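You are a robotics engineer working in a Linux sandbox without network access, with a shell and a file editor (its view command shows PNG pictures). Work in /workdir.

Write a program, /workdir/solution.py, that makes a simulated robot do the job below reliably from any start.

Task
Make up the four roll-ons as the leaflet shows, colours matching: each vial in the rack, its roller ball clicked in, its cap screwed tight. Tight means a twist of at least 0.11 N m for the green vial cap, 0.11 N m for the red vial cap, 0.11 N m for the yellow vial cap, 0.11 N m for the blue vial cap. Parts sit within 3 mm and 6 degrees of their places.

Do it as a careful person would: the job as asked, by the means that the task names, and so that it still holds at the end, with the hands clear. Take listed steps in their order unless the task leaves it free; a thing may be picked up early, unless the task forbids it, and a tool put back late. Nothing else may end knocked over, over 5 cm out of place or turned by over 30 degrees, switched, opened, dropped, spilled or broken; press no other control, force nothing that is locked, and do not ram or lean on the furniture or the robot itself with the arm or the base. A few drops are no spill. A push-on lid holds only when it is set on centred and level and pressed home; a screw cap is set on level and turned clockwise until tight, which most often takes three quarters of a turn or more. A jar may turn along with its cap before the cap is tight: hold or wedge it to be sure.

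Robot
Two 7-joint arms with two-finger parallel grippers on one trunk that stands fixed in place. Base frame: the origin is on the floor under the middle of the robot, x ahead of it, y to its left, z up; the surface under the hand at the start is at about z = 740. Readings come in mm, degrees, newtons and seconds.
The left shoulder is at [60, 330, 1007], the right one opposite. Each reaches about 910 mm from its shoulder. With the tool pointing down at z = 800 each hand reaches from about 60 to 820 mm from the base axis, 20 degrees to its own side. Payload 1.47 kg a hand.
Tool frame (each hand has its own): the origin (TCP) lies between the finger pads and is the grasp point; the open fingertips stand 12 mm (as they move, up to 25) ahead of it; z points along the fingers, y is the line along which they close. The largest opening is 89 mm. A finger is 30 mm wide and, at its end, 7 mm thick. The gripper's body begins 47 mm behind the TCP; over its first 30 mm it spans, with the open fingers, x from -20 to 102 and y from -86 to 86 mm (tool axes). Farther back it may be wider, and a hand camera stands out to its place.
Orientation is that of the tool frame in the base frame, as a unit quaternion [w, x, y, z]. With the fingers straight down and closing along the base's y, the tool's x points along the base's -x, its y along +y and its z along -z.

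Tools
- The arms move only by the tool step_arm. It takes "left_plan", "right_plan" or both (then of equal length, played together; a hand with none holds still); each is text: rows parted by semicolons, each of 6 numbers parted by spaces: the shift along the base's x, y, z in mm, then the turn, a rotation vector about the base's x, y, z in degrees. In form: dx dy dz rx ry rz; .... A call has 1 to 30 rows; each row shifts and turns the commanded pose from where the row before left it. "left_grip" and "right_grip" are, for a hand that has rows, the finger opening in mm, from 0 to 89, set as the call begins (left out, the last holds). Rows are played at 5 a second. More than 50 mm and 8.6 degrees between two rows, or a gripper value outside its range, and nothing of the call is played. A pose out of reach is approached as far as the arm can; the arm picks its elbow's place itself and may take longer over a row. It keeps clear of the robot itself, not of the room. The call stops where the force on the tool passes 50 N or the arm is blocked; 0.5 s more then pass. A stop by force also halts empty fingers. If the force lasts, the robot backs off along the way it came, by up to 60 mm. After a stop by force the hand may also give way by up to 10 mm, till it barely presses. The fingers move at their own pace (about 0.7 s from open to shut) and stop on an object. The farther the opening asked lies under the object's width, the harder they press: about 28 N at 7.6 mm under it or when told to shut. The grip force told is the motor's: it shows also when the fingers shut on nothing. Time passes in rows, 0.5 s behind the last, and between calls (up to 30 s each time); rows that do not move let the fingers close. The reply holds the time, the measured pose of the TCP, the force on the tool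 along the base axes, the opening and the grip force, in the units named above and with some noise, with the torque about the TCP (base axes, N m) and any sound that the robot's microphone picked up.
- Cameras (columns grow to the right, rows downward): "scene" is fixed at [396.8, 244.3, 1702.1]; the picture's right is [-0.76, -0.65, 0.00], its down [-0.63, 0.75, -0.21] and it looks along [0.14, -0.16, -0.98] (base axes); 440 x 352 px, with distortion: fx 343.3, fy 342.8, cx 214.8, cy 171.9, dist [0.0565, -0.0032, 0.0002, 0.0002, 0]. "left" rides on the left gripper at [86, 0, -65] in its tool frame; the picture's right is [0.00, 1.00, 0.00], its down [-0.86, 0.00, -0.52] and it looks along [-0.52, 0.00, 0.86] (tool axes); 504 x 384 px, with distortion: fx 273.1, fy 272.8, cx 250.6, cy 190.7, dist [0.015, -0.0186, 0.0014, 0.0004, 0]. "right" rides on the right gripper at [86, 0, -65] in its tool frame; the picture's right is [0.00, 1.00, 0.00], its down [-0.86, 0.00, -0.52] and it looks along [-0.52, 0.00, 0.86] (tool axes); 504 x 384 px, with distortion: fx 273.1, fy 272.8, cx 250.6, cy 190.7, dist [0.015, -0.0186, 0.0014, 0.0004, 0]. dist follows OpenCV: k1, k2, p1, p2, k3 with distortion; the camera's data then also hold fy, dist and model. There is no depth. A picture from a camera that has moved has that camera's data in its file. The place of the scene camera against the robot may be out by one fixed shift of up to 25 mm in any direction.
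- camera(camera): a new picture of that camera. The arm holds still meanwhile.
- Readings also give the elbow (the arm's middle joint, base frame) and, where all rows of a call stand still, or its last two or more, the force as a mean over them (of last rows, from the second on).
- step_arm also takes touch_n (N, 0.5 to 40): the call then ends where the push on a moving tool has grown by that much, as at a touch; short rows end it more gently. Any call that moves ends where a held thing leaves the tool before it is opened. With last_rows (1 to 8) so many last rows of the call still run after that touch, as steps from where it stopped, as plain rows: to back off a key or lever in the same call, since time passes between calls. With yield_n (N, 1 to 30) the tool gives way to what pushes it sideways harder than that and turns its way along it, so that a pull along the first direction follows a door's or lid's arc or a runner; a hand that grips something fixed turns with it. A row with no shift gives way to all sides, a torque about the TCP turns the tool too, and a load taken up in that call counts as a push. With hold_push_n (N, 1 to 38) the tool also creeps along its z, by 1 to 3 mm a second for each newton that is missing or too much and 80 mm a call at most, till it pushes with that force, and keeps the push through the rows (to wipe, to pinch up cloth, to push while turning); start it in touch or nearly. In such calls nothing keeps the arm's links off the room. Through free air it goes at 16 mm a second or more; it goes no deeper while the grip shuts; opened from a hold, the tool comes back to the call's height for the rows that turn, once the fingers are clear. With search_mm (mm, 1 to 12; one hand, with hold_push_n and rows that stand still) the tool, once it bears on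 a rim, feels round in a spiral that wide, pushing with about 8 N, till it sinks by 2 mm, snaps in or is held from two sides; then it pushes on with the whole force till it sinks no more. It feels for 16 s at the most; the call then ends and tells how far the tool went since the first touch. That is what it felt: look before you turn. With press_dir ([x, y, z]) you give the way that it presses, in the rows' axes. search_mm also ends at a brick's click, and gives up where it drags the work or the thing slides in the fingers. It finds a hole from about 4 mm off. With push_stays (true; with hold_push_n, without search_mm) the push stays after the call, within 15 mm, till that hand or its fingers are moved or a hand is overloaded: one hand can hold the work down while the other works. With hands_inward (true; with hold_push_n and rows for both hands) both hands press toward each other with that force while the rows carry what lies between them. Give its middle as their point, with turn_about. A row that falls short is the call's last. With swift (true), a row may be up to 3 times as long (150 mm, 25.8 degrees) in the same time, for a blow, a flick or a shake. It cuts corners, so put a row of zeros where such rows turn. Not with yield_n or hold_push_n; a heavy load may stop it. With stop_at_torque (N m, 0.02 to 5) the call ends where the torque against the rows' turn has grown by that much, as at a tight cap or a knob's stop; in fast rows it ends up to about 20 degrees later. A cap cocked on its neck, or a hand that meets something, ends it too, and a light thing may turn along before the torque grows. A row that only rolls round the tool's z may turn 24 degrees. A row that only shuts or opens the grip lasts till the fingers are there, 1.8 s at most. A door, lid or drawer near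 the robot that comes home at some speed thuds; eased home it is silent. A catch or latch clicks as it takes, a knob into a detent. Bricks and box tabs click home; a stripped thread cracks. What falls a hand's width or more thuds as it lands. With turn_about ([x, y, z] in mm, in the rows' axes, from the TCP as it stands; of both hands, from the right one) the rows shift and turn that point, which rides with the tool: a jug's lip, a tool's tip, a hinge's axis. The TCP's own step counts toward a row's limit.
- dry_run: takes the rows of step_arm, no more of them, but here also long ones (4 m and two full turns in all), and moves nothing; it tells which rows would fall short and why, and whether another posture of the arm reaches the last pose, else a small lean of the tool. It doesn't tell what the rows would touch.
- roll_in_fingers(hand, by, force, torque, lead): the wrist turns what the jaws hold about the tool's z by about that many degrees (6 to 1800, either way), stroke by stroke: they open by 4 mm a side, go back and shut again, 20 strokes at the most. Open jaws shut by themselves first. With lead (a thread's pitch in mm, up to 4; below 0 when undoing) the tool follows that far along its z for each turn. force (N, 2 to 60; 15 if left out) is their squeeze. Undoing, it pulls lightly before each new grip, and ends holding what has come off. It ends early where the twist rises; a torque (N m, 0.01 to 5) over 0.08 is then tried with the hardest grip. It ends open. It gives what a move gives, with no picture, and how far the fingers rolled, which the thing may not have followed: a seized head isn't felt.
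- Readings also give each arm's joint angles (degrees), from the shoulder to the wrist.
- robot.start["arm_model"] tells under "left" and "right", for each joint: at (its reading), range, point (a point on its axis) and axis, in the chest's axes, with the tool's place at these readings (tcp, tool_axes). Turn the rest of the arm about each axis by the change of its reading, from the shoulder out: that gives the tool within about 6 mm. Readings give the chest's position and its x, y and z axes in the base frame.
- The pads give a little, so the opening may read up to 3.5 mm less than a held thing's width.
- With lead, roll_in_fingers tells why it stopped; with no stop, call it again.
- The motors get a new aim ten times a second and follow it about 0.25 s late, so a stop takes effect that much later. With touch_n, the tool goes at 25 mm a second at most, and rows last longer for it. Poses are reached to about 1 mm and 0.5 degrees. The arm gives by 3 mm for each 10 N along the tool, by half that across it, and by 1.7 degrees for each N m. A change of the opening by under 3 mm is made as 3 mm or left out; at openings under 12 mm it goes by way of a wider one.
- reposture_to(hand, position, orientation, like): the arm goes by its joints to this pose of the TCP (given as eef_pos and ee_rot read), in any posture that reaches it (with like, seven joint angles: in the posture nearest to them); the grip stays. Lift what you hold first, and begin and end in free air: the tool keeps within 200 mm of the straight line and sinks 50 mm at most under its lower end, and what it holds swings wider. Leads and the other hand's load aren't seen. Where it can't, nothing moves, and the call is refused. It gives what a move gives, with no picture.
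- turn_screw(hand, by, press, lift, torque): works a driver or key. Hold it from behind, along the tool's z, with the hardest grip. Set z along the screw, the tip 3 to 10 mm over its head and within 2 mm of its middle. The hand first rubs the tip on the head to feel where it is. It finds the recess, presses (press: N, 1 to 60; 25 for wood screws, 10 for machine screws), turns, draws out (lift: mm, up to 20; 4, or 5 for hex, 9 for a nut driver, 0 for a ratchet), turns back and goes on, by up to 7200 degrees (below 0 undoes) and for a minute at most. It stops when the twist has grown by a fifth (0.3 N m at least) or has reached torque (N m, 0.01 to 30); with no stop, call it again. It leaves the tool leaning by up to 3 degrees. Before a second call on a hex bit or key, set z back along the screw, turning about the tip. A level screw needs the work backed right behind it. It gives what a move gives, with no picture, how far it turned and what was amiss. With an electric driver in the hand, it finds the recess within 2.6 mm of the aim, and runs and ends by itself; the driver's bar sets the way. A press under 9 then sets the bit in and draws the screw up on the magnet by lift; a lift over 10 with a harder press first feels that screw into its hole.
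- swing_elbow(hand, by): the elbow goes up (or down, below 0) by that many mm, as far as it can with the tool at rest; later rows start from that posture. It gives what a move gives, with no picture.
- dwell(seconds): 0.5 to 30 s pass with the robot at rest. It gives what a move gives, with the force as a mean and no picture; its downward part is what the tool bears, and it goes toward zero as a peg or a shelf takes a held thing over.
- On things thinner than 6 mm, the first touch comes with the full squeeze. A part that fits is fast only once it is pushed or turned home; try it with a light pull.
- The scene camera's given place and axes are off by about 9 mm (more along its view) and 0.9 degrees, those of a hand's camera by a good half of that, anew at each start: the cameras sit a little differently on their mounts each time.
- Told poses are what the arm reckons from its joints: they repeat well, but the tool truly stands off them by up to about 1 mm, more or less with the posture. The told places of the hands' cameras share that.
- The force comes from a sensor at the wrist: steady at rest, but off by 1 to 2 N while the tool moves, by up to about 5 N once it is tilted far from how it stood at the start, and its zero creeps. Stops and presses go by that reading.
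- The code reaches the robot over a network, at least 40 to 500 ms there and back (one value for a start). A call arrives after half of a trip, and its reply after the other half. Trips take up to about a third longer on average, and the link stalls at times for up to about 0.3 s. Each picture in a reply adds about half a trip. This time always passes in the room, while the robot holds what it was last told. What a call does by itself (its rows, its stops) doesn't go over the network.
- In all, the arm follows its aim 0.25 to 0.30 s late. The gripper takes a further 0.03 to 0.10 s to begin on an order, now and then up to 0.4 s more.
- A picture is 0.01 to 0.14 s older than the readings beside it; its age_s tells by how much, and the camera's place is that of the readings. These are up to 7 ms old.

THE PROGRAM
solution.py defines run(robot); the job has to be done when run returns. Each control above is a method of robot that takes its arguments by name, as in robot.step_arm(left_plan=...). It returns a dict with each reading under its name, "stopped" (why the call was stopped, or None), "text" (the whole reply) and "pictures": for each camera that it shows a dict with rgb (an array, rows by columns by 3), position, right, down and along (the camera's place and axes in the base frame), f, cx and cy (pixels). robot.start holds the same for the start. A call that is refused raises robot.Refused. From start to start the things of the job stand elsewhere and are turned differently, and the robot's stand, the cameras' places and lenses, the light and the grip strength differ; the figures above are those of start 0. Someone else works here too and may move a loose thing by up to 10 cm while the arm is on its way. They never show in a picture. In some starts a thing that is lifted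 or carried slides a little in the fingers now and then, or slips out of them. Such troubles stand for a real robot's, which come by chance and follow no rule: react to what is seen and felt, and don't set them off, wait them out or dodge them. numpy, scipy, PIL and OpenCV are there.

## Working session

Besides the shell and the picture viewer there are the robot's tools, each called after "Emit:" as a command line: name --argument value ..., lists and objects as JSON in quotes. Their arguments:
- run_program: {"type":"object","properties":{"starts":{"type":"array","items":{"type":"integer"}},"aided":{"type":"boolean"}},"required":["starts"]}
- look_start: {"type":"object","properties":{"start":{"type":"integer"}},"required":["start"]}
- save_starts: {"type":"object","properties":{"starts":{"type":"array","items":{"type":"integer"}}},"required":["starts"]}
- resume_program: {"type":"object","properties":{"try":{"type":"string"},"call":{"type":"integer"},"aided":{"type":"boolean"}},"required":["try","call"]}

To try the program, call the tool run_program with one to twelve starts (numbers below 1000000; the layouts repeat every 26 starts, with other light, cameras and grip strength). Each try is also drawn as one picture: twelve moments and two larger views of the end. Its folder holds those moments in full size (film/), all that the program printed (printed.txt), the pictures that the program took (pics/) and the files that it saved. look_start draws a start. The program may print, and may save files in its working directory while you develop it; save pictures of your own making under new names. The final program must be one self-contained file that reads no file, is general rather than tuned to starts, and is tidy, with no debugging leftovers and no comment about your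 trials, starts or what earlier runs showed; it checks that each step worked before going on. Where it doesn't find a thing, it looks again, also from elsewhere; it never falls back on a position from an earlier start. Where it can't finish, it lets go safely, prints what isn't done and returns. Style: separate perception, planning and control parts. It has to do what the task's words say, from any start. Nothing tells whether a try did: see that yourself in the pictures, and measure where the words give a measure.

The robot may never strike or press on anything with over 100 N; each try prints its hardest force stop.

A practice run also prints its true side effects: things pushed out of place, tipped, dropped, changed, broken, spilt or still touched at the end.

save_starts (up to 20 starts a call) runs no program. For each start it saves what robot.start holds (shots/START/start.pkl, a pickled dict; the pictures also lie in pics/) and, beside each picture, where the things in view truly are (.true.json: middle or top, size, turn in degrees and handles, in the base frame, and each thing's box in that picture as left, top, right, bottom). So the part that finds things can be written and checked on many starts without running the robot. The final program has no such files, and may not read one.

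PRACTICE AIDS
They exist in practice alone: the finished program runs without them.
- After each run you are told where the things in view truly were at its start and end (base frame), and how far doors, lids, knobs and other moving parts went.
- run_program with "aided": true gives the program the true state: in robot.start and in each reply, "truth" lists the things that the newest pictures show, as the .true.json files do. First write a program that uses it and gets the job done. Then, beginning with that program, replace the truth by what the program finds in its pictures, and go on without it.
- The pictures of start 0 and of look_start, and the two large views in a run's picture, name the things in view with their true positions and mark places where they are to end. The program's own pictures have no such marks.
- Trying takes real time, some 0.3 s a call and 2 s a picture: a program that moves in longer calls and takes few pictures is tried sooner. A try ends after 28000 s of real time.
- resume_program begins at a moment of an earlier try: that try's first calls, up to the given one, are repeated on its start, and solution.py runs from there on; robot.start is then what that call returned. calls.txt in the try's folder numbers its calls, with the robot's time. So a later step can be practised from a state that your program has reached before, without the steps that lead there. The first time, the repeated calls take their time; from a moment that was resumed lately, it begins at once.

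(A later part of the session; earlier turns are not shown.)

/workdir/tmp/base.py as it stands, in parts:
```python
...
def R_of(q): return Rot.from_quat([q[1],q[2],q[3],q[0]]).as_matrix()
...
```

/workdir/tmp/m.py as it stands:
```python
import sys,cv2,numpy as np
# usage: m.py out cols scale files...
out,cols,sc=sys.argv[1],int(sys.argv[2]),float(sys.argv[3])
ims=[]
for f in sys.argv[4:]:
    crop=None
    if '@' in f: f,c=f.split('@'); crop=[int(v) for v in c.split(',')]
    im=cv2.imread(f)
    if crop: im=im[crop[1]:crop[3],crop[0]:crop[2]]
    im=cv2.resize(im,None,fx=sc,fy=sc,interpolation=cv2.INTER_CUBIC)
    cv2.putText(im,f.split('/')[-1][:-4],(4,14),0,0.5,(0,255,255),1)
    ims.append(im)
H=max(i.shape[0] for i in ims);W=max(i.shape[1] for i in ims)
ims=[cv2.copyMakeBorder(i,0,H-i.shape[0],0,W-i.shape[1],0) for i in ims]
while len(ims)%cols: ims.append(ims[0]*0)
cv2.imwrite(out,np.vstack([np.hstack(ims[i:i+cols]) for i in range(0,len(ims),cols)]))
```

View /workdir/tmp/a.png

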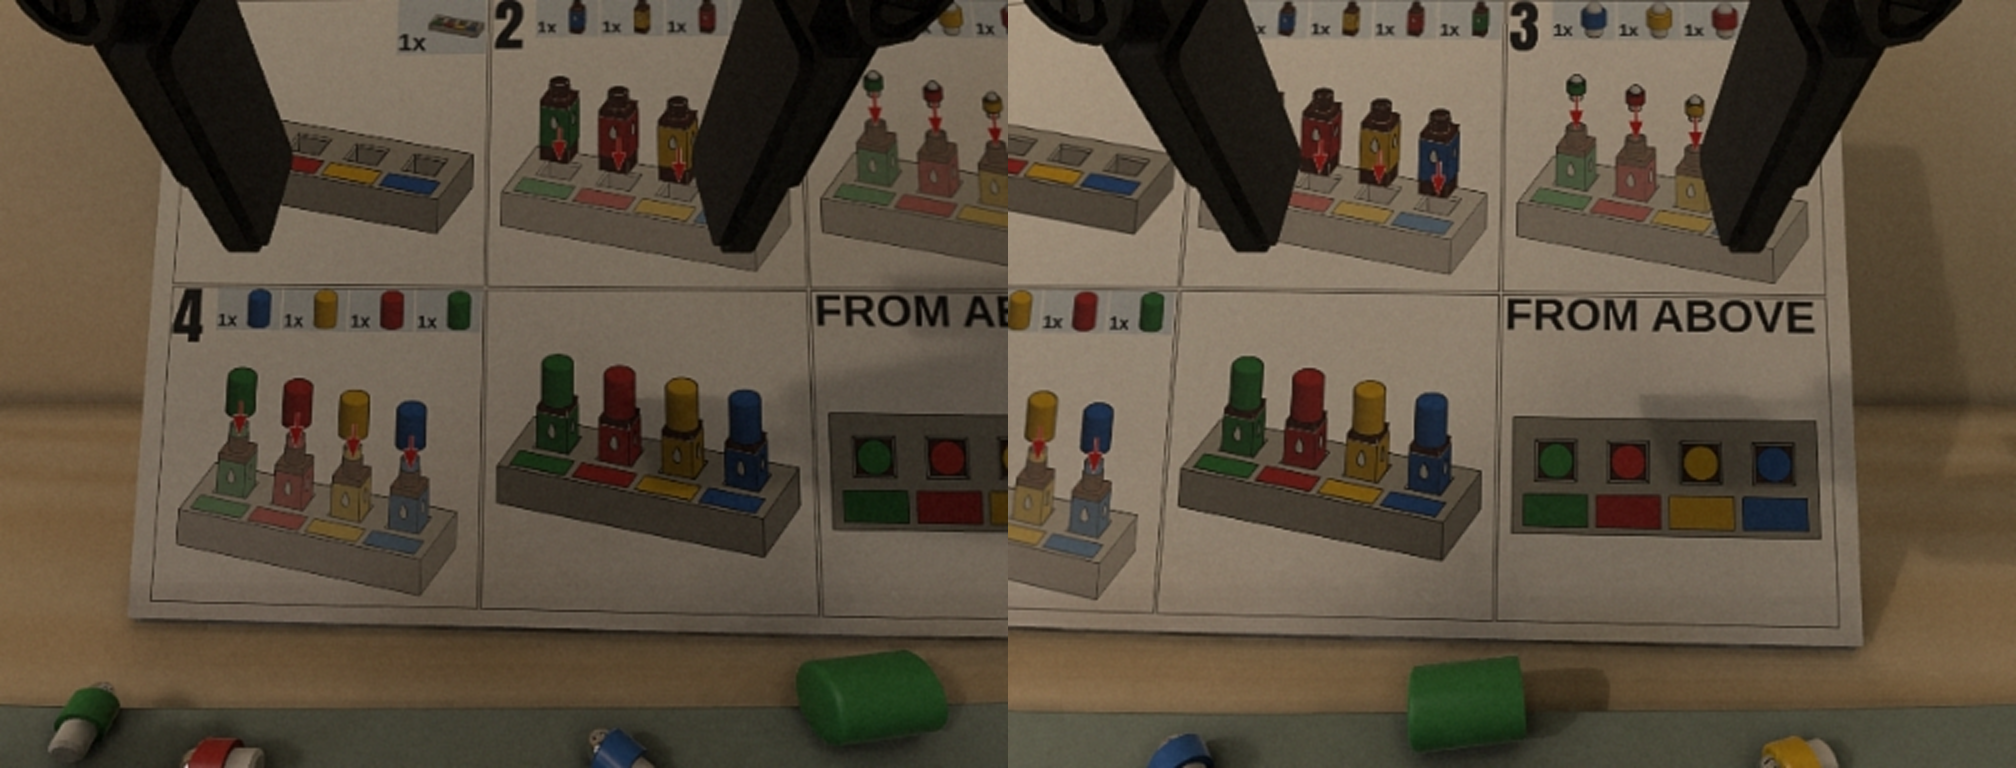

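View /workdir/tmp/b.png

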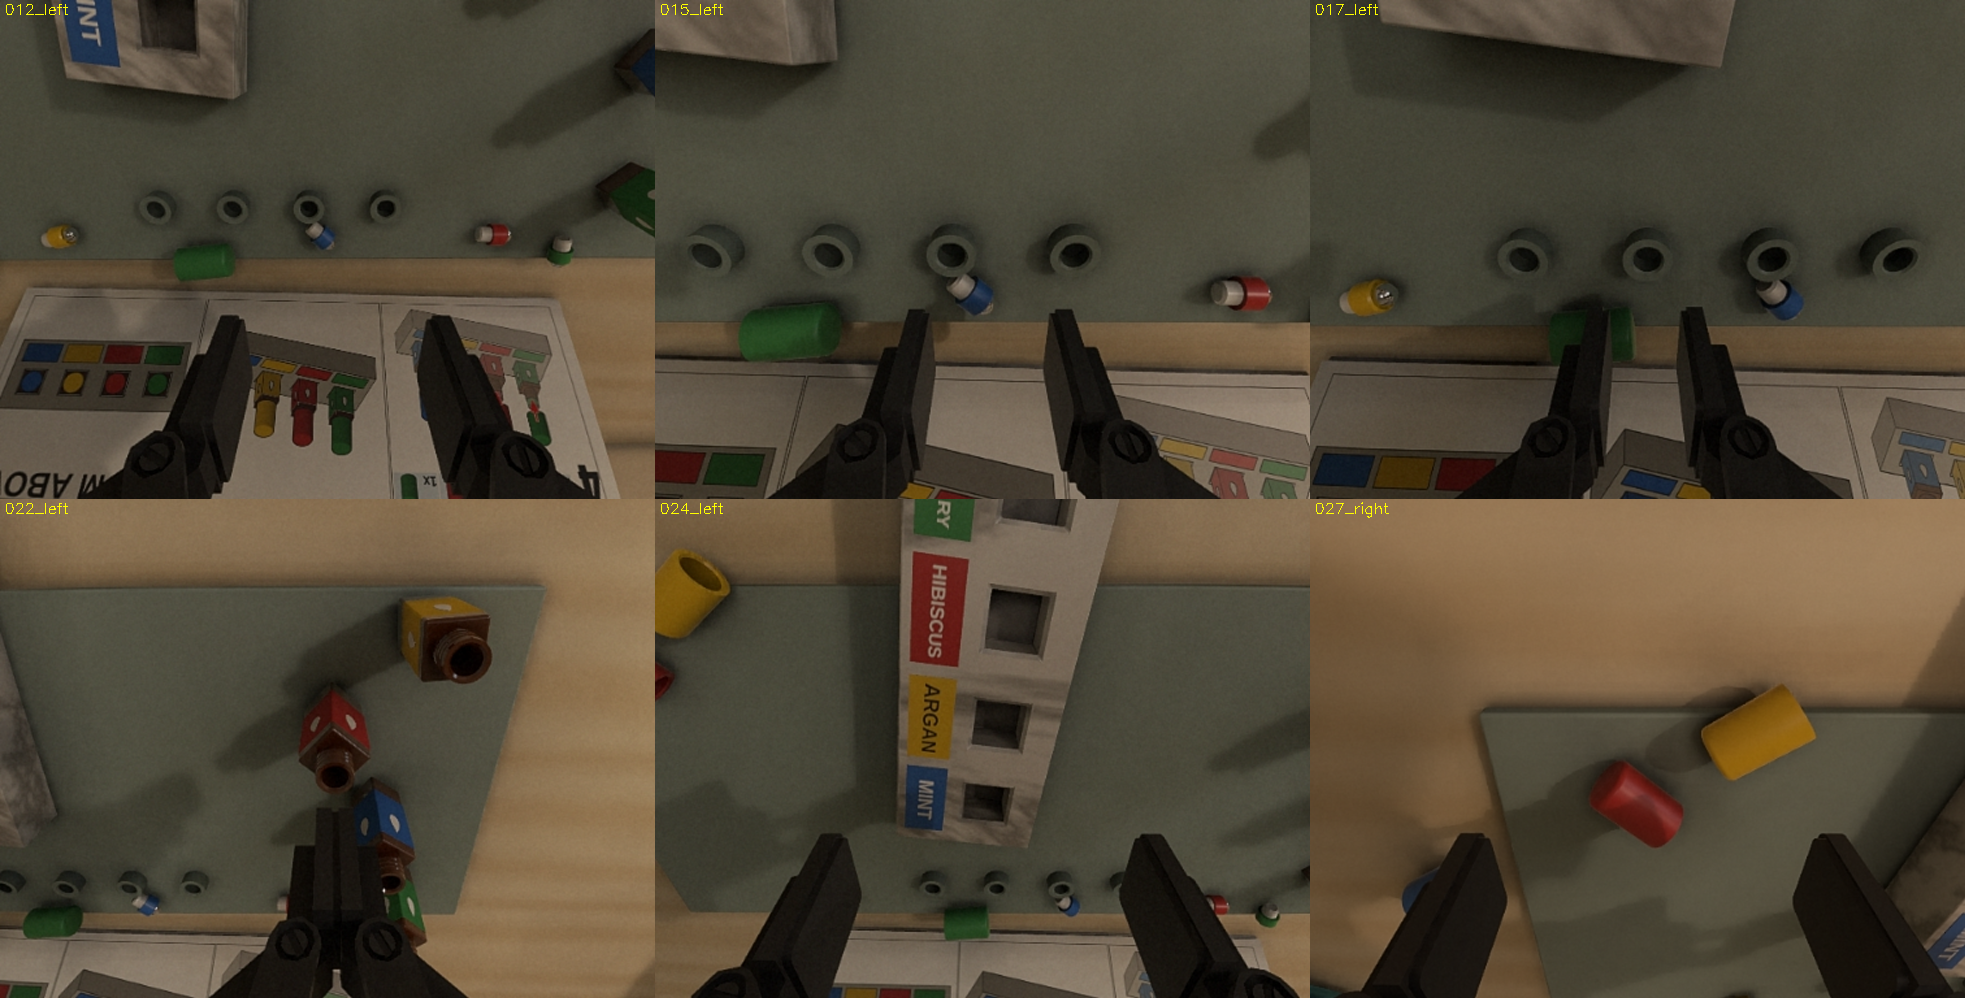

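View /workdir/runs/004_start0/film.png

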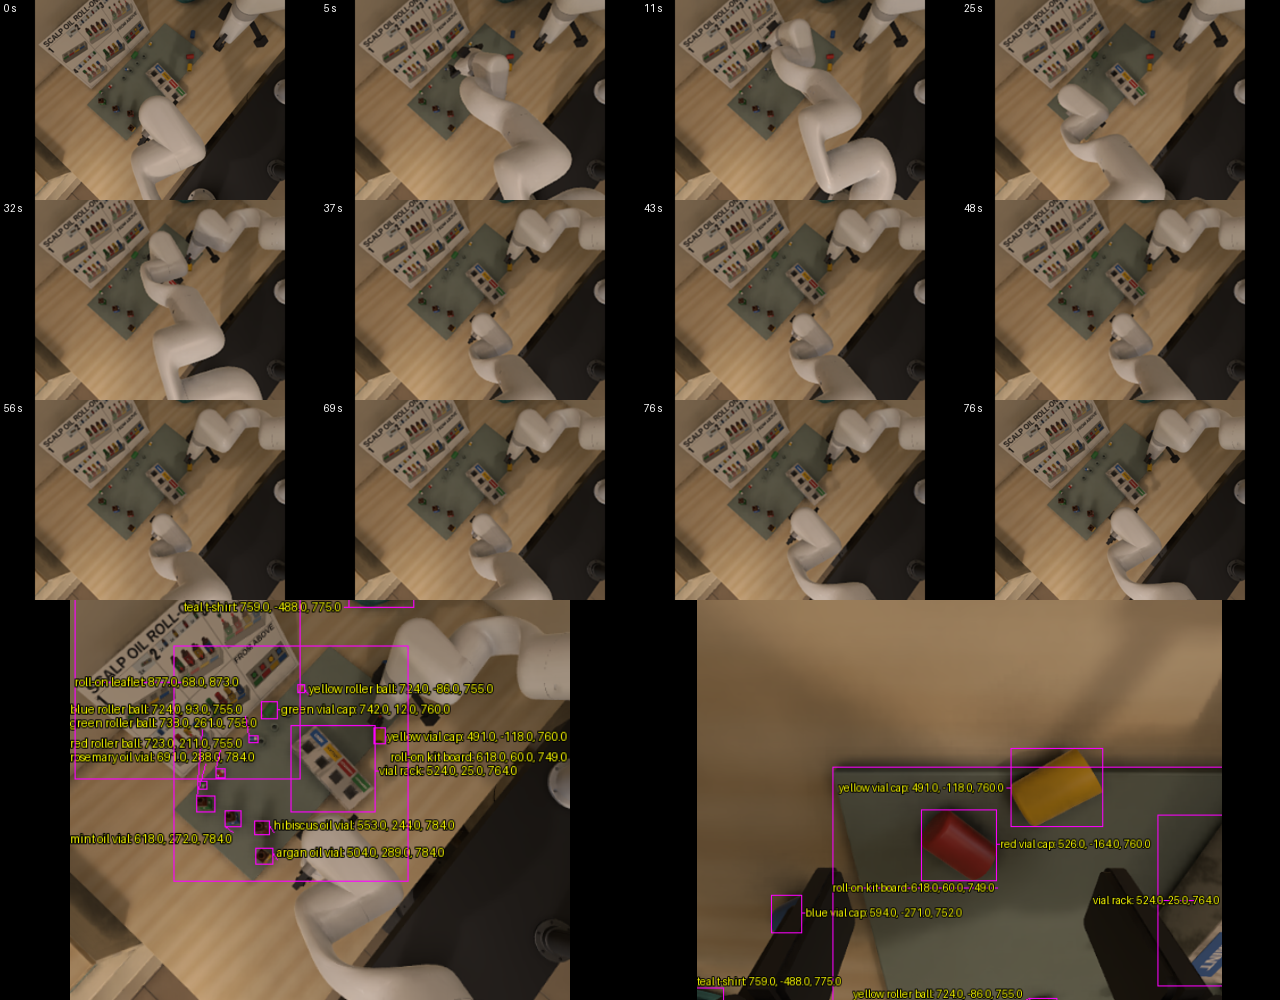

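```bash
cd /workdir; cat > tmp/kin.py <<'E'
import numpy as np
from scipy.spatial.transform import Rotation as Rot
class Kin:
    def __init__(s,model,chest):
        s.q0=np.array(model['at']); s.lim=np.array(model['range'])
        s.pt=np.array(model['point'])+chest; s.ax=np.array(model['axis']); s.ax/=np.linalg.norm(s.ax,axis=1)[:,None]
        s.tcp=np.array(model['tcp'])+chest; s.R=Rot.from_matrix(np.array(model['tool_axes']).T).as_matrix()
        s.K=np.array([np.cross(np.eye(3),a) for a in s.ax]); s.K2=s.K@s.K
    def fk(s,q):
        q=np.atleast_2d(q); d=np.radians(q-s.q0); n=len(q)
        R=np.broadcast_to(np.eye(3),(n,3,3)); t=np.zeros((n,3)); P=[];A=[]
        for j in range(7):
            P.append(R@s.pt[j]+t); A.append(R@s.ax[j])
            Rj=np.eye(3)+np.sin(d[:,j])[:,None,None]*s.K[j]+(1-np.cos(d[:,j]))[:,None,None]*s.K2[j]
            R=R@Rj; t=P[-1]-R@s.pt[j]
        return R@s.tcp+t,R@s.R,np.stack(P,1),np.stack(A,1)
    def ik(s,p,R,q,it=60):
        q=np.atleast_2d(q).astype(float).copy()
        for i in range(it):
            pp,RR,P,A=s.fk(q)
            e=np.c_[(p-pp)/300,Rot.from_matrix(R@RR.transpose(0,2,1)).as_rotvec()]
            J=np.concatenate([np.cross(A,pp[:,None]-P)/300,A],2).transpose(0,2,1)
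            dq=(J.transpose(0,2,1)@np.linalg.solve(J@J.transpose(0,2,1)+1e-3*np.eye(6),e[...,None]))[...,0]
            dq*=np.minimum(1,0.4/np.maximum(1e-9,np.abs(dq).max(1)))[:,None]
            q=np.clip(q+np.degrees(dq),s.lim[:,0]+5,s.lim[:,1]-5)
        return q,np.linalg.norm(e,axis=1)*300
E
cat > tmp/t.py <<'E'
import pickle,sys; sys.path.insert(0,'tmp')
from kin import *; from base import *
st=pickle.load(open('shots/0/start.pkl','rb')); log=pickle.load(open('runs/004_start0/log.pkl','rb'))
for h in ['left','right']:
    k=Kin(st['arm_model'][h],np.array(st['chest position']))
    for n,a,r in log[::3]:
        if 'time' in r:
            p,R,P,A=k.fk(r[h+'_joint angles'])
            print(h,np.round(p[0]-r[h+'_eef_pos'],1),np.round(Rot.from_matrix(R[0]@R_of(r[h+'_ee_rot']).T).as_rotvec(degrees=True),2),np.round(P[0,3]-r[h+'_elbow'],1))
    p,R,P,A=k.fk(np.zeros(7)); print(np.round(P[0]),np.round(A[0],2),np.round(p),np.round(R,2))
print(log[1][2]['truth'][:2], log[1][2]['pictures']['left'].keys())
print(log[0][2].get('truth',None) and len(log[0][2]['truth']))
for n,a,r in log:
    if 'truth' in r:
        for t in r['truth']:
            if 'leaflet' in t['name']: print(t); break
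E
python3 tmp/t.py | cut -c1-400
```

```text
left [-0.   0.3 -0.2] [ 0.06 -0.03  0.08] [ 0.1  0.3 -0.3]
left [-0.3  0.6 -0.9] [ 0.02  0.   -0.02] [ 0.2 -0.3 -0.5]
left [-0.1 -0.1 -0.1] [ 0.02 -0.07 -0.1 ] [ 0.4  0.4 -0.1]
left [-0.4  0.3 -0.3] [ 0.04  0.05 -0.1 ] [-0.4  0.5 -0.3]
left [ 0.5 -0.4  0.1] [-0.   -0.1   0.05] [ 0.3 -0.2  0.1]
left [ 0.1 -0.6 -0.3] [-0.03  0.02  0.02] [ 0.   0.3 -0.5]
left [-0.1 -0.3 -0.2] [-0.    0.01 -0.06] [-0.3  0.3 -0.5]
left [-0.3 -0.1 -0. ] [ 0.02 -0.01  0.02] [ 0.   0.2 -0.3]
left [-0.3 -0.1 -0.7] [ 0.06  0.08 -0.05] [ 0.3 -0.2 -0. ]
left [ 0.2 -0.1 -0.4] [ 0.02  0.02 -0.04] [-0.1  0.   0.2]
[[  60.  330. 1007.]
 [  60.  330. 1007.]
 [  60.  330. 1300.]
 [ 112.  330. 1300.]
 [  35.  330. 1642.]
 [  35.  330. 1642.]
 [ -41.  330. 1739.]] [[ 0.  0. -1.]
 [-0.  1.  0.]
 [-0.  0. -1.]
 [-0.  1. -0.]
 [-0.  0. -1.]
 [-0.  1.  0.]
 [ 0.  0. -1.]] [[ -41.  330. 1889.]] [[[-1.  0. -0.]
  [-0. -1. -0.]
  [-0. -0.  1.]]]
right [ 0.2  0.1 -0. ] [ 0.02  0.   -0.08] [-0.5 -0.2  0.1]
right [ 0.3  0.  -0. ] [0.02 0.   0.02] [-0.5 -0.2  0.1]
right [-0.1  0.6  0.1] [ 0.02 -0.04  0.11] [-0.6 -0.1  0.1]
right [ 0.2 -0.1  0.2] [ 0.02 -0.04  0.01] [ 0.2 -0.2  0.2]
right [ 0.2 -0.2  0.3] [ 0.05 -0.1  -0.04] [-0.5 -0.5 -0.1]
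right [ 0.1 -0.2  0.3] [ 0.05 -0.1  -0.04] [-0.5 -0.5 -0.1]
right [ 0.2 -0.2  0.3] [ 0.05 -0.1  -0.04] [-0.5 -0.5 -0.1]
right [-0.2  0.4  0.1] [ 0.06 -0.07  0.05] [-0.5 -0.4 -0.1]
right [-0.2  0.5  0.1] [ 0.06 -0.07  0.05] [-0.5  0.5 -0.1]
right [-0.3  0.4  0.1] [ 0.06 -0.07  0.05] [-0.5  0.5 -0.1]
[[  60. -330. 1007.]
 [  60. -330. 1007.]
 [  60. -330. 1300.]
 [ 112. -330. 1300.]
 [  35. -330. 1642.]
 [  35. -330. 1642.]
 [ -41. -330. 1739.]] [[ 0.  0.  1.]
 [-0.  1.  0.]
 [ 0.  0.  1.]
 [ 0.  1.  0.]
 [ 0. -0.  1.]
 [ 0.  1.  0.]
 [ 0. -0.  1.]] [[ -41. -330. 1889.]] [[[-1.  0.  0.]
  [-0. -1. -0.]
  [ 0. -0.  1.]]]
[{'name': 'vial rack', 'centre': [524.0, 25.0, 764.0], 'size': [210.0, 80.0, 34.0], 'yaw': -7.0, 'tilt': 1, 'foot_top_z': [745.0, 783.0]}, {'name': 'rosemary oil vial', 'centre': [691.0, 288.0, 784.0], 'size': [24.0, 24.0, 72.0], 'yaw': -46.0, 'tilt': 0, 'foot_top_z': [748.0, 820.0]}] dict_keys(['position', 'right', 'down', 'along', 'f', 'cx', 'cy', 'fy', 'dist', 'model', 'age_s', 'rgb'])
15
{'name': 'roll-on leaflet', 'centre': [877.0, 68.0, 873.0], 'size': [420.0, 193.0, 265.0], 'yaw': -92.0, 'tilt': 0, 'foot_top_z': [740.0, 1005.0]}
{'name': 'roll-on leaflet', 'centre': [877.0, 68.0, 873.0], 'size': [420.0, 193.0, 265.0], 'yaw': -92.0, 'tilt': 0, 'foot_top_z': [740.0, 1005.0]}
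{'name': 'roll-on leaflet', 'centre': [877.0, 68.0, 873.0], 'size': [420.0, 193.0, 265.0], 'yaw': -92.0, 'tilt': 0, 'foot_top_z': [740.0, 1005.0]}
{'name': 'roll-on leaflet', 'centre': [877.0, 68.0, 873.0], 'size': [420.0, 193.0, 265.0], 'yaw': -92.0, 'tilt': 0, 'foot_top_z': [740.0, 1005.0]}
{'name': 'roll-on leaflet', 'centre': [877.0, 68.0, 873.0], 'size': [420.0, 193.0, 265.0], 'yaw': -92.0, 'tilt': 0, 'foot_top_z': [740.0, 1005.0]}
{'name': 'roll-on leaflet', 'centre': [877.0, 68.0, 873.0], 'size': [420.0, 193.0, 265.0], 'yaw': -92.0, 'tilt': 0, 'foot_top_z': [740.0, 1005.0]}
{'name': 'roll-on leaflet', 'centre': [877.0, 68.0, 873.0], 'size': [420.0, 193.0, 265.0], 'yaw': -92.0, 'tilt': 0, 'foot_top_z': [740.0, 1005.0]}
{'name': 'roll-on leaflet', 'centre': [877.0, 68.0, 873.0], 'size': [420.0, 193.0, 265.0], 'yaw': -92.0, 'tilt': 0, 'foot_top_z': [740.0, 1005.0]}
{'name': 'roll-on leaflet', 'centre': [877.0, 68.0, 873.0], 'size': [420.0, 193.0, 265.0], 'yaw': -92.0, 'tilt': 0, 'foot_top_z': [740.0, 1005.0]}
{'name': 'roll-on leaflet', 'centre': [877.0, 68.0, 873.0], 'size': [420.0, 193.0, 265.0], 'yaw': -92.0, 'tilt': 0, 'foot_top_z': [740.0, 1005.0]}
{'name': 'roll-on leaflet', 'centre': [877.0, 68.0, 873.0], 'size': [420.0, 193.0, 265.0], 'yaw': -92.0, 'tilt': 0, 'foot_top_z': [740.0, 1005.0]}
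{'name': 'roll-on leaflet', 'centre': [877.0, 68.0, 873.0], 'size': [420.0, 193.0, 265.0], 'yaw': -92.0, 'tilt': 0, 'foot_top_z': [740.0, 1005.0]}
{'name': 'roll-on leaflet', 'centre': [877.0, 68.0, 873.0], 'size': [420.0, 193.0, 265.0], 'yaw': -92.0, 'tilt': 0, 'foot_top_z': [740.0, 1005.0]}
{'name': 'roll-on leaflet', 'centre': [877.0, 68.0, 873.0], 'size': [420.0, 193.0, 265.0], 'yaw': -92.0, 'tilt': 0, 'foot_top_z': [740.0, 1005.0]}
{'name': 'roll-on leaflet', 'centre': [877.0, 68.0, 873.0], 'size': [420.0, 193.0, 265.0], 'yaw': -92.0, 'tilt': 0, 'foot_top_z': [740.0, 1005.0]}
{'name': 'roll-on leaflet', 'centre': [877.0, 68.0, 873.0], 'size': [420.0, 193.0, 265.0], 'yaw': -92.0, 'tilt': 0, 'foot_top_z': [740.0, 1005.0]}
{'name': 'roll-on leaflet', 'centre': [877.0, 68.0, 873.0], 'size': [420.0, 193.0, 265.0], 'yaw': -92.0, 'tilt': 0, 'foot_top_z': [740.0, 1005.0]}
{'name': 'roll-on leaflet', 'centre': [877.0, 68.0, 873.0], 'size': [420.0, 193.0, 265.0], 'yaw': -92.0, 'tilt': 0, 'foot_top_z': [740.0, 1005.0]}
{'name': 'roll-on leaflet', 'centre': [877.0, 68.0, 873.0], 'size': [420.0, 193.0, 265.0], 'yaw': -92.0, 'tilt': 0, 'foot_top_z': [740.0, 1005.0]}
{'name': 'roll-on leaflet', 'centre': [877.0, 68.0, 873.0], 'size': [420.0, 193.0, 265.0], 'yaw': -92.0, 'tilt': 0, 'foot_top_z': [740.0, 1005.0]}
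{'name': 'roll-on leaflet', 'centre': [877.0, 68.0, 873.0], 'size': [420.0, 193.0, 265.0], 'yaw': -92.0, 'tilt': 0, 'foot_top_z': [740.0, 1005.0]}
{'name': 'roll-on leaflet', 'centre': [877.0, 68.0, 873.0], 'size': [420.0, 193.0, 265.0], 'yaw': -92.0, 'tilt': 0, 'foot_top_z': [740.0, 1005.0]}
{'name': 'roll-on leaflet', 'centre': [877.0, 68.0, 873.0], 'size': [420.0, 193.0, 265.0], 'yaw': -92.0, 'tilt': 0, 'foot_top_z': [740.0, 1005.0]}
{'name': 'roll-on leaflet', 'centre': [877.0, 68.0, 873.0], 'size': [420.0, 193.0, 265.0], 'yaw': -92.0, 'tilt': 0, 'foot_top_z': [740.0, 1005.0]}
{'name': 'roll-on leaflet', 'centre': [877.0, 68.0, 873.0], 'size': [420.0, 193.0, 265.0], 'yaw': -92.0, 'tilt': 0, 'foot_top_z': [740.0, 1005.0]}
{'name': 'roll-on leaflet', 'centre': [877.0, 68.0, 873.0], 'size': [420.0, 193.0, 265.0], 'yaw': -92.0, 'tilt': 0, 'foot_top_z': [740.0, 1005.0]}
{'name': 'roll-on leaflet', 'centre': [877.0, 68.0, 873.0], 'size': [420.0, 193.0, 265.0], 'yaw': -92.0, 'tilt': 0, 'foot_top_z': [740.0, 1005.0]}
{'name': 'roll-on leaflet', 'centre': [877.0, 68.0, 873.0], 'size': [420.0, 193.0, 265.0], 'yaw': -92.0, 'tilt': 0, 'foot_top_z': [740.0, 1005.0]}
{'name': 'roll-on leaflet', 'centre': [877.0, 68.0, 873.0], 'size': [420.0, 193.0, 265.0], 'yaw': -92.0, 'tilt': 0, 'foot_top_z': [740.0, 1005.0]}
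{'name': 'roll-on leaflet', 'centre': [877.0, 68.0, 873.0], 'size': [420.0, 193.0, 265.0], 'yaw': -92.0, 'tilt': 0, 'foot_top_z': [740.0, 1005.0]}
{'name': 'roll-on leaflet', 'centre': [877.0, 68.0, 873.0], 'size': [420.0, 193.0, 265.0], 'yaw': -92.0, 'tilt': 0, 'foot_top_z': [740.0, 1005.0]}
{'name': 'roll-on leaflet', 'centre': [877.0, 68.0, 873.0], 'size': [420.0, 193.0, 265.0], 'yaw': -92.0, 'tilt': 0, 'foot_top_z': [740.0, 1005.0]}
{'name': 'roll-on leaflet', 'centre': [877.0, 68.0, 873.0], 'size': [420.0, 193.0, 265.0], 'yaw': -92.0, 'tilt': 0, 'foot_top_z': [740.0, 1005.0]}
{'name': 'roll-on leaflet', 'centre': [877.0, 68.0, 873.0], 'size': [420.0, 193.0, 265.0], 'yaw': -92.0, 'tilt': 0, 'foot_top_z': [740.0, 1005.0]}
{'name': 'roll-on leaflet', 'centre': [877.0, 68.0, 873.0], 'size': [420.0, 193.0, 265.0], 'yaw': -92.0, 'tilt': 0, 'foot_top_z': [740.0, 1005.0]}
{'name': 'roll-on leaflet', 'centre': [877.0, 68.0, 873.0], 'size': [420.0, 193.0, 265.0], 'yaw': -92.0, 'tilt': 0, 'foot_top_z': [740.0, 1005.0]}
{'name': 'roll-on leaflet', 'centre': [877.0, 68.0, 873.0], 'size': [420.0, 193.0, 265.0], 'yaw': -92.0, 'tilt': 0, 'foot_top_z': [740.0, 1005.0]}
{'name': 'roll-on leaflet', 'centre': [877.0, 68.0, 873.0], 'size': [420.0, 193.0, 265.0], 'yaw': -92.0, 'tilt': 0, 'foot_top_z': [740.0, 1005.0]}
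{'name': 'roll-on leaflet', 'centre': [877.0, 68.0, 873.0], 'size': [420.0, 193.0, 265.0], 'yaw': -92.0, 'tilt': 0, 'foot_top_z': [740.0, 1005.0]}
{'name': 'roll-on leaflet', 'centre': [877.0, 68.0, 873.0], 'size': [420.0, 193.0, 265.0], 'yaw': -92.0, 'tilt': 0, 'foot_top_z': [740.0, 1005.0]}
```

```bash
cd /workdir; cat > tmp/base.py <<'E'
import numpy as np, time, pickle
from scipy.spatial.transform import Rotation as Rot
def R_of(q): return Rot.from_quat([q[1],q[2],q[3],q[0]]).as_matrix()
def q_of(R):
    q=Rot.from_matrix(R).as_quat(); return [float(q[3]),float(q[0]),float(q[1]),float(q[2])]
def Rz(d): return Rot.from_euler('z',d,degrees=True).as_matrix()
def Ry(d): return Rot.from_euler('y',d,degrees=True).as_matrix()
def Rx(d): return Rot.from_euler('x',d,degrees=True).as_matrix()
DOWN=np.diag([-1.,1,-1])
def ori(yaw=0,tilt=0): return Rz(yaw)@DOWN@Ry(tilt)
class Bot:
    def __init__(s,robot):
        s.r=robot; s.last=robot.start; s.log=[]; s.cmd={h:s.pose(h) for h in ['left','right']}
    def pose(s,h): return np.array(s.last[h+'_eef_pos']),R_of(s.last[h+'_ee_rot'])
    def call(s,name,**k):
        t=time.time()
        rep=getattr(s.r,name)(**k)
        if 'left_eef_pos' in rep: s.last=rep
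        s.log.append((name,k,rep))
        if name!='camera':
            extra=[l for l in rep['text'].split('\n') if not l.startswith(('time:','left_','right_','chest','left joints','right joints'))]
            print('##',len(s.log),name,{a:b for a,b in k.items() if len(str(b))<20},'real %.1f'%(time.time()-t),' | '.join(extra)[:400])
        return rep
    def show(s,h,p=None):
        rep=s.last
        print('    ',h,rep[h+'_eef_pos'],'' if p is None else 'err %s'%np.round(np.array(rep[h+'_eef_pos'])-p,1),'F',rep[h+'_ft_force'],'M',rep[h+'_moment'],'gap',rep[h+'_finger_gap'],rep[h+'_grasp_force'],'t',rep['time'],'q',np.round(rep[h+'_joint angles']).astype(int).tolist())
    def move(s,h,p=None,R=None,grip=None,step=40,astep=8,rv=None,hold=0,**k):
        p0,R0=s.cmd[h]
        p=p0 if p is None else np.array(p,float); R=R0 if R is None else R
        if rv is None: rv=Rot.from_matrix(R@R0.T).as_rotvec(degrees=True)
        else: R=Rot.from_rotvec(rv,degrees=True).as_matrix()@R0
        d=p-p0
        n=int(max(1,np.ceil(np.linalg.norm(d)/step),np.ceil(np.linalg.norm(rv)/astep)))
        rows=[' '.join('%.3f'%v for v in np.r_[d,rv]/n)]*n+['0 0 0 0 0 0']*hold
        while rows:
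            a={h+'_plan':';'.join(rows[:30])}; rows=rows[30:]
            if grip is not None: a[h+'_grip']=grip
            rep=s.call('step_arm',**a,**k)
            if rep['stopped']: break
        s.cmd[h]=(p,R)
        if rep['stopped'] or np.linalg.norm(s.pose(h)[0]-p)>3 or 'hold_push_n' in k: s.cmd[h]=s.pose(h)
        s.show(h,p)
        return rep
    def by(s,h,d,**k): return s.move(h,s.cmd[h][0]+np.array(d),**k)
    def go(s,h,p,R,like=None):
        k={} if like is None else {'like':[float(v) for v in like]}
        try: s.call('reposture_to',hand=h,position=[float(v) for v in p],orientation=q_of(R),**k)
        except s.r.Refused as e: print('REFUSED',e); return False
        s.cmd[h]=(np.array(p,float),R); s.show(h,p); return True
    def aim(s,target,dist,R):
        return np.array(target)-R@(np.array([86,0,-65.])+dist*np.array([-0.517,0,0.856]))
    def shot(s,h): return s.call('camera',camera=h)
    def save(s): pickle.dump((s.r.start,s.log),open('log.pkl','wb'))
E
cat tmp/base.py > solution.py; cat >> solution.py <<'E'
def run(robot):
  b=Bot(robot)
  try:
    # the right camera looks at the left gripper
    b.move('left',[480,60,930],ori(0,0))
    R=ori(90,-59)
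    b.go('right',b.aim([480,60,975],260,R),R); b.shot('right')
    for y in [45,90]:
        b.move('left',R=ori(y,0)); b.shot('right')
    for g in [50,24,0]:
        b.move('left',grip=g); b.shot('right')
    b.move('left',R=ori(180,0)); b.shot('right')
    b.move('right',b.aim([480,60,925],175,R)); b.shot('right')
    b.move('left',grip=24); b.shot('right')
    b.move('left',R=ori(200,0)); b.shot('right')
    b.move('right',b.aim([480,60,1050],380,R)); b.move('left',R=ori(180,0)); b.shot('right')
    b.move('left',R=ori(90,0)); b.shot('right')
    b.go('right',[400,-250,1000],ori(0,0))
    b.move('left',grip=89)
    for h,sg in [('left',1),('right',-1)]:
        for yaw,tilt,dist,dx in [(0,0,260,0),(0,30,200,0),(45,15,230,0),(90,30,200,30),(90,0,240,0),(135,15,220,-30),(180,30,200,0),(180,0,230,0),(225,15,220,0),(270,25,200,0)]:
            R=ori(sg*yaw,tilt); b.move(h,b.aim([524+dx,25,782],dist,R),R); b.shot(h)
        b.move(h,[400,sg*250,1000],ori(sg*130,0)); b.move(h,R=ori(0,0))
    for yaw,tilt,t,d in [(0,20,[723,211,755],165),(0,-10,[723,211,755],165),(0,-15,[504,289,790],175),(10,30,[504,289,820],160)]:
        R=ori(yaw,tilt); p=b.aim(t,d,R); b.move('left',p+[0,0,80],R); b.move('left',p); b.shot('left'); b.by('left',[0,0,80])
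  finally: b.save()
E
```

```text
(no output)
```

Emit:
run_program --starts '[0]' --aided true

```text
start 0: the program ran to its end; ended at 141 s after 88 calls; force stops 0; side effects: none; picture: runs/005_start0/film.png
truly, at the start (base frame, mm): vial rack middle [524.0, 25.0, 764.0], turned -7.0 degrees; rosemary oil vial middle [691.0, 288.0, 784.0], turned -46.0 degrees; hibiscus oil vial middle [553.0, 244.0, 784.0], turned 49.0 degrees; argan oil vial middle [504.0, 289.0, 784.0], turned -85.0 degrees; mint oil vial middle [618.0, 272.0, 784.0], turned 55.0 degrees; green roller ball middle [738.0, 261.0, 755.0], turned 96.0 degrees; green vial cap middle [742.0, 12.0, 760.0], turned -173.0 degrees; red roller ball middle [723.0, 211.0, 755.0], turned -2.0 degrees; red vial cap middle [526.0, -164.0, 760.0], turned 137.0 degrees; yellow roller ball middle [724.0, -86.0, 755.0], turned 14.0 degrees; yellow vial cap middle [491.0, -118.0, 760.0], turned -145.0 degrees; blue roller ball middle [724.0, 93.0, 755.0], turned -45.0 degrees; blue vial cap middle [594.0, -271.0, 752.0], turned -148.0 degrees; roll-on kit board middle [618.0, 60.0, 749.0], turned -90.0 degrees
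truly, at the end (base frame, mm): vial rack middle [524.0, 25.0, 764.0], turned -7.0 degrees; hibiscus oil vial middle [553.0, 244.0, 784.0], turned 49.0 degrees; argan oil vial middle [504.0, 289.0, 784.0], turned -85.0 degrees; mint oil vial middle [618.0, 272.0, 784.0], turned 55.0 degrees; green roller ball middle [738.0, 261.0, 755.0], turned 96.0 degrees; green vial cap middle [742.0, 12.0, 760.0], turned -173.0 degrees; red roller ball middle [723.0, 211.0, 755.0], turned -2.0 degrees; red vial cap middle [526.0, -164.0, 760.0], turned 137.0 degrees; yellow roller ball middle [724.0, -86.0, 755.0], turned 14.0 degrees; yellow vial cap middle [491.0, -118.0, 760.0], turned -145.0 degrees; blue roller ball middle [724.0, 93.0, 755.0], turned -45.0 degrees; blue vial cap middle [594.0, -271.0, 752.0], turned -148.0 degrees; roll-on kit board middle [618.0, 60.0, 749.0], turned -90.0 degrees; roll-on leaflet middle [877.0, 68.0, 873.0], turned -92.0 degrees
 (1 is at the shoulder); short by 36.0 mm and 2.0 degrees)
     left [679.4, 220.1, 923.6] err [-70.3   9.1  17.2] F [-0.4, 0.3, 0.1] M [-0.03, -0.1, 0.02] gap 88.8 0.0 t 119.1 q [175, -71, -103, 26, -64, 116, -157]
## 74 step_arm {} real 1.0 left hand out of reach, approached as far as the arm can: row 1 (row 1: joint 1 at its end (1 is at the shoulder); short by 21.0 mm and 0.0 degrees)
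     left [683.6, 219.7, 915.4] err [-66.1   8.7  89. ] F [-0.4, 0.3, 0.1] M [-0.05, -0.09, 0.01] gap 88.8 0.1 t 120.2 q [176, -72, -104, 25, -64, 115, -157]
## 76 step_arm {} real 1.0 left hand out of reach, approached as far as the arm can: row 1 (row 1: joint 1 at its end (1 is at the shoulder); short by 30.0 mm and 0.0 degrees)
     left [681.9, 220.0, 924.5] err [ -1.7   0.3 -70.9] F [-0.4, 0.6, 0.2] M [-0.09, -0.07, 0.04] gap 88.8 0.1 t 122.2 q [176, -71, -104, 25, -63, 115, -157]
## 77 step_arm {} real 1.1 
     left [709.7, 210.9, 911.1] err [-0.7 -0.1  0.9] F [-0.2, 0.0, 0.5] M [0.0, -0.03, 0.01] gap 88.8 0.1 t 124.0 q [145, -70, -92, 79, -77, 85, -136]
## 78 step_arm {} real 0.9 
     left [710.2, 211.2, 831.0] err [-0.2  0.2  0.8] F [0.2, 0.1, 0.0] M [-0.02, 0.01, 0.0] gap 88.8 0.1 t 125.5 q [144, -75, -97, 83, -82, 78, -134]
## 80 step_arm {} real 1.0 
     left [710.1, 211.0, 910.8] err [-0.3  0.   0.6] F [0.5, 0.2, -0.3] M [-0.01, 0.04, 0.0] gap 88.8 0.0 t 127.5 q [145, -69, -93, 79, -76, 84, -136]
## 81 step_arm {} real 1.9 
     left [477.9, 288.8, 951.8] err [ 0.2 -0.2  1. ] F [0.6, -0.1, -0.2] M [0.02, 0.08, -0.01] gap 88.8 0.0 t 130.7 q [94, -71, -64, 137, -71, 84, -124]
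## 82 step_arm {} real 1.0 
     left [478.8, 288.3, 871.8] err [ 1.1 -0.7  1. ] F [0.6, 0.0, -0.2] M [0.01, 0.06, 0.0] gap 88.8 0.0 t 132.2 q [94, -73, -76, 142, -82, 77, -121]
## 84 step_arm {} real 1.4 
     left [478.2, 289.3, 951.0] err [0.5 0.3 0.2] F [0.7, 0.0, -0.3] M [0.0, 0.07, -0.01] gap 88.8 0.0 t 134.9 q [94, -71, -65, 137, -71, 84, -124]
## 85 step_arm {} real 1.3 
     left [542.1, 294.2, 962.1] err [-0.1 -1.5  1.4] F [-0.7, 0.4, 0.1] M [-0.08, -0.1, 0.06] gap 88.8 0.1 t 137.1 q [136, -64, -92, 74, -43, 118, -133]
## 86 step_arm {} real 0.8 
     left [542.8, 294.7, 881.2] err [ 0.6 -1.   0.5] F [-0.5, 0.3, -0.1] M [-0.08, -0.07, 0.07] gap 88.8 0.1 t 138.4 q [133, -70, -95, 82, -48, 109, -132]
## 88 step_arm {} real 1.0 
     left [543.1, 295.4, 961.4] err [ 0.9 -0.3  0.7] F [-0.6, 1.0, 0.2] M [-0.13, -0.1, 0.09] gap 88.8 0.0 t 140.4 q [136, -64, -92, 74, -43, 117, -133]
```

```bash
cd /workdir; grep -v '^##.*step_arm {} real ... $' runs/005_start0/printed.txt | sed 's/F \[.*gap/gap/' | cut -c1-200 | head -60; ls runs/005_start0/pics/*.png | xargs -n1 basename | tr '\n' ' '; P=runs/005_start0/pics; python3 tmp/m.py tmp/a.png 4 1 $(ls $P/*.png | sed -n 4,15p)
```

```text
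     left [479.8, 59.5, 929.7] err [-0.2 -0.5 -0.3] gap 88.8 0.1 t 1.9 q [43, 8, -11, 114, 2, 58, -148]
## 2 reposture_to {'hand': 'right'} real 3.3 
     right [480.2, -100.3, 1015.1] err [ 0.2 -0.3  0.5] gap 88.8 0.1 t 7.0 q [17, -4, -11, 129, 66, 68, 62]
     left [480.1, 59.7, 929.8] err [ 0.1 -0.3 -0.2] gap 88.8 0.0 t 9.8 q [44, 8, -12, 114, 2, 58, -104]
     left [480.2, 59.7, 930.0] err [ 0.2 -0.3  0. ] gap 88.8 0.1 t 12.6 q [46, 8, -14, 114, 2, 58, -59]
## 8 step_arm {'left_grip': 50} real 1.2 
     left [480.2, 59.7, 930.1] err [ 0.2 -0.3  0.1] gap 50.2 0.1 t 14.7 q [46, 8, -14, 114, 2, 58, -59]
## 10 step_arm {'left_grip': 24} real 0.9 
     left [480.2, 59.7, 930.1] err [ 0.2 -0.3  0.1] gap 24.1 0.0 t 16.7 q [46, 8, -14, 114, 2, 58, -59]
## 12 step_arm {'left_grip': 0} real 1.2 
     left [480.2, 59.7, 930.1] err [ 0.2 -0.3  0.1] gap 0.0 22.8 t 18.7 q [46, 8, -14, 114, 2, 58, -59]
     left [480.2, 59.4, 930.0] err [ 0.2 -0.6  0. ] gap 0.0 22.9 t 22.7 q [55, 8, -23, 114, 4, 58, 30]
     right [479.7, -15.1, 964.5] err [-0.3 -0.1 -0.3] gap 88.8 0.1 t 24.9 q [23, 4, -4, 128, 76, 57, 58]
## 18 step_arm {'left_grip': 24} real 1.4 
     left [480.4, 59.8, 930.0] err [ 0.4 -0.2  0. ] gap 24.1 0.0 t 27.1 q [55, 8, -23, 114, 4, 58, 30]
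     left [480.5, 59.8, 929.8] err [ 0.5 -0.2 -0.2] gap 24.1 0.0 t 29.2 q [56, 8, -24, 114, 4, 58, 50]
     right [479.0, -220.1, 1089.5] err [-1.  -0.1  0.1] gap 88.8 0.1 t 32.0 q [7, -8, -20, 120, 55, 87, 65]
     left [480.3, 59.8, 930.1] err [ 0.3 -0.2  0.1] gap 24.1 0.0 t 33.6 q [54, 8, -22, 114, 4, 58, 30]
     left [480.2, 59.7, 929.9] err [ 0.2 -0.3 -0.1] gap 24.1 0.0 t 37.6 q [46, 8, -14, 114, 2, 58, -59]
## 27 reposture_to {'hand': 'right'} real 2.2 
     right [399.6, -249.7, 999.9] err [-0.4  0.3 -0.1] gap 88.8 0.0 t 41.3 q [-89, -87, 51, 128, 61, 117, 135]
## 28 step_arm {'left_grip': 89} real 0.9 
     left [480.2, 59.9, 930.1] err [ 0.2 -0.1  0.1] gap 88.8 0.0 t 42.8 q [46, 8, -14, 114, 2, 58, -59]
     left [475.2, 25.1, 939.2] err [-0.4  0.1 -0.4] gap 88.8 0.0 t 46.2 q [44, 10, -9, 110, 2, 60, -145]
     left [561.4, 25.2, 882.1] err [-0.6  0.2 -0.6] gap 88.8 0.1 t 48.8 q [27, 58, -5, 42, 16, 107, -155]
     left [525.2, 27.4, 918.6] err [-0.5  0.7  0.7] gap 88.8 0.1 t 51.7 q [40, 22, -15, 96, 22, 68, -118]
     left [553.1, 64.1, 882.6] err [-0.9  1.1 -0.1] gap 88.8 0.0 t 54.5 q [34, 18, -16, 114, 47, 48, -102]
     left [523.0, -12.6, 922.6] err [-1.   0.5  0.2] gap 88.8 0.1 t 57.0 q [55, 24, -23, 95, 10, 63, -60]
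     left [489.4, 29.4, 908.0] err [-1.   0.8 -0.3] gap 88.8 0.1 t 59.9 q [61, 6, -28, 126, 10, 35, -18]
     left [485.7, 26.5, 881.9] err [-0.3  1.5 -0.8] gap 88.8 0.1 t 62.8 q [80, 8, -42, 133, -38, 22, 73]
     left [556.1, 25.6, 912.8] err [-0.8  0.6 -1.1] gap 88.8 0.1 t 65.3 q [54, 26, -27, 94, 13, 63, 23]
     left [519.7, 22.3, 908.0] err [-0.7  0.9 -0.3] gap 88.8 0.2 t 68.1 q [75, 23, -41, 106, 0, 55, 83]
     left [523.5, -2.6, 884.9] err [-0.5  1.5 -0.7] gap 88.8 0.0 t 70.9 q [72, 45, -43, 78, 9, 81, 122]
     left [398.9, 250.4, 1000.3] err [-1.1  0.4  0.3] gap 88.8 0.1 t 76.1 q [80, -45, -51, 133, -34, 81, -5]
     left [399.7, 251.0, 1000.1] err [-0.3  1.   0.1] gap 88.8 0.0 t 80.4 q [103, -71, -55, 130, -52, 101, -117]
## 51 step_arm {} real 1.7 right hand out of reach, approached as far as the arm can: row 8 (row 8: joint 7 at its end (1 is at the shoulder); short by 12.0 mm and 0.0 degrees)
     right [471.5, 14.7, 940.6] err [ -4.1 -10.3   1. ] gap 88.8 0.1 t 83.0 q [-87, -92, 62, 97, 88, 119, 175]
## 53 step_arm {} real 1.0 right hand out of reach, approached as far as the arm can: row 1 (row 1: joint 7 at its end (1 is at the shoulder); short by 17.0 mm and 5.0 degrees)
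     right [479.5, 13.8, 934.7] err [-82.5 -11.2  52. ] gap 88.8 0.0 t 84.9 q [-90, -91, 63, 94, 89, 120, 176]
## 55 step_arm {} real 0.8 right hand out of reach, approached as far as the arm can: row 1 (row 1: joint 7 at its end (1 is at the shoulder); short by 8.0 mm and 8.0 degrees)
     right [479.0, 13.9, 934.9] err [-46.7  -9.4  17. ] gap 88.8 0.1 t 86.7 q [-90, -91, 63, 94, 89, 120, 175]
## 57 step_arm {} real 0.9 right hand out of reach, approached as far as the arm can: row 1 (row 1: joint 7 at its end (1 is at the shoulder); short by 8.0 mm and 8.0 degrees)
     right [479.0, 13.8, 934.9] err [-75.   26.8  52.2] gap 88.8 0.1 t 88.5 q [-90, -91, 63, 94, 89, 120, 175]
## 59 step_arm {} real 0.9 right hand out of reach, approached as far as the arm can: row 1 (row 1: joint 7 at its end (1 is at the shoulder); short by 6.0 mm and 8.0 degrees)
     right [479.0, 13.8, 934.9] err [-45.  -49.3  12.5] gap 88.8 0.1 t 90.3 q [-90, -91, 63, 94, 89, 120, 175]
## 61 step_arm {} real 0.9 right hand out of reach, approached as far as the arm can: row 1 (row 1: joint 7 at its end (1 is at the shoulder); short by 2.0 mm and 8.0 degrees)
     right [479.0, 13.8, 934.9] err [-11.4  -7.6  26.6] gap 88.8 0.1 t 92.0 q [-90, -91, 63, 94, 89, 120, 175]
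     right [486.8, 25.4, 881.6] err [ 0.8  0.4 -1.1] gap 88.8 0.1 t 98.2 q [-60, -90, 83, 120, 86, 66, 0]
     right [557.1, 25.8, 913.5] err [ 0.2  0.8 -0.4] gap 88.8 0.0 t 100.9 q [-97, -72, 87, 80, 73, 96, 2]
     right [520.3, 28.8, 908.0] err [-0.1  0.2 -0.3] gap 88.8 0.0 t 103.7 q [-83, -83, 78, 91, 71, 92, 48]
     right [523.7, 54.3, 885.1] err [-0.3  0.2 -0.5] gap 88.8 0.1 t 106.4 q [-101, -83, 81, 57, 65, 109, 105]
     right [399.7, -250.0, 1000.3] err [-0.3  0.   0.3] gap 88.8 0.0 t 111.6 q [-63, -55, 55, 132, 42, 88, -76]
     right [399.7, -250.1, 1000.1] err [-0.3 -0.1  0.1] gap 88.8 0.0 t 116.0 q [-10, -26, 19, 135, 9, 70, -176]
## 73 step_arm {} real 2.2 left hand out of reach, approached as far as the arm can: row 9 (row 9: joint 1 at its end (1 is at the shoulder); short by 36.0 mm and 2.0 degrees)
     left [679.4, 220.1, 923.6] err [-70.3   9.1  17.2] gap 88.8 0.0 t 119.1 q [175, -71, -103, 26, -64, 116, -157]
## 74 step_arm {} real 1.0 left hand out of reach, approached as far as the arm can: row 1 (row 1: joint 1 at its end (1 is at the shoulder); short by 21.0 mm and 0.0 degrees)
     left [683.6, 219.7, 915.4] err [-66.1   8.7  89. ] gap 88.8 0.1 t 120.2 q [176, -72, -104, 25, -64, 115, -157]
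## 76 step_arm {} real 1.0 left hand out of reach, approached as far as the arm can: row 1 (row 1: joint 1 at its end (1 is at the shoulder); short by 30.0 mm and 0.0 degrees)
     left [681.9, 220.0, 924.5] err [ -1.7   0.3 -70.9] gap 88.8 0.1 t 122.2 q [176, -71, -104, 25, -63, 115, -157]
     left [709.7, 210.9, 911.1] err [-0.7 -0.1  0.9] gap 88.8 0.1 t 124.0 q [145, -70, -92, 79, -77, 85, -136]
000_left.png 000_right.png 000_scene.png 004_right.png 006_right.png 009_right.png 011_right.png 013_right.png 016_right.png 018_right.png 021_right.png 023_right.png 025_right.png 029_right.png 032_right.png 037_left.png 040_left.png 042_left.png 045_left.png 047_left.png 050_left.png 052_left.png 055_left.png 057_left.png 060_left.png 066_right.png 068_right.png 070_right.png 073_right.png 075_right.png 077_right.png 080_right.png 082_right.png 085_right.png 087_right.png 094_left.png 099_left.png 104_left.png 108_left.png 
```

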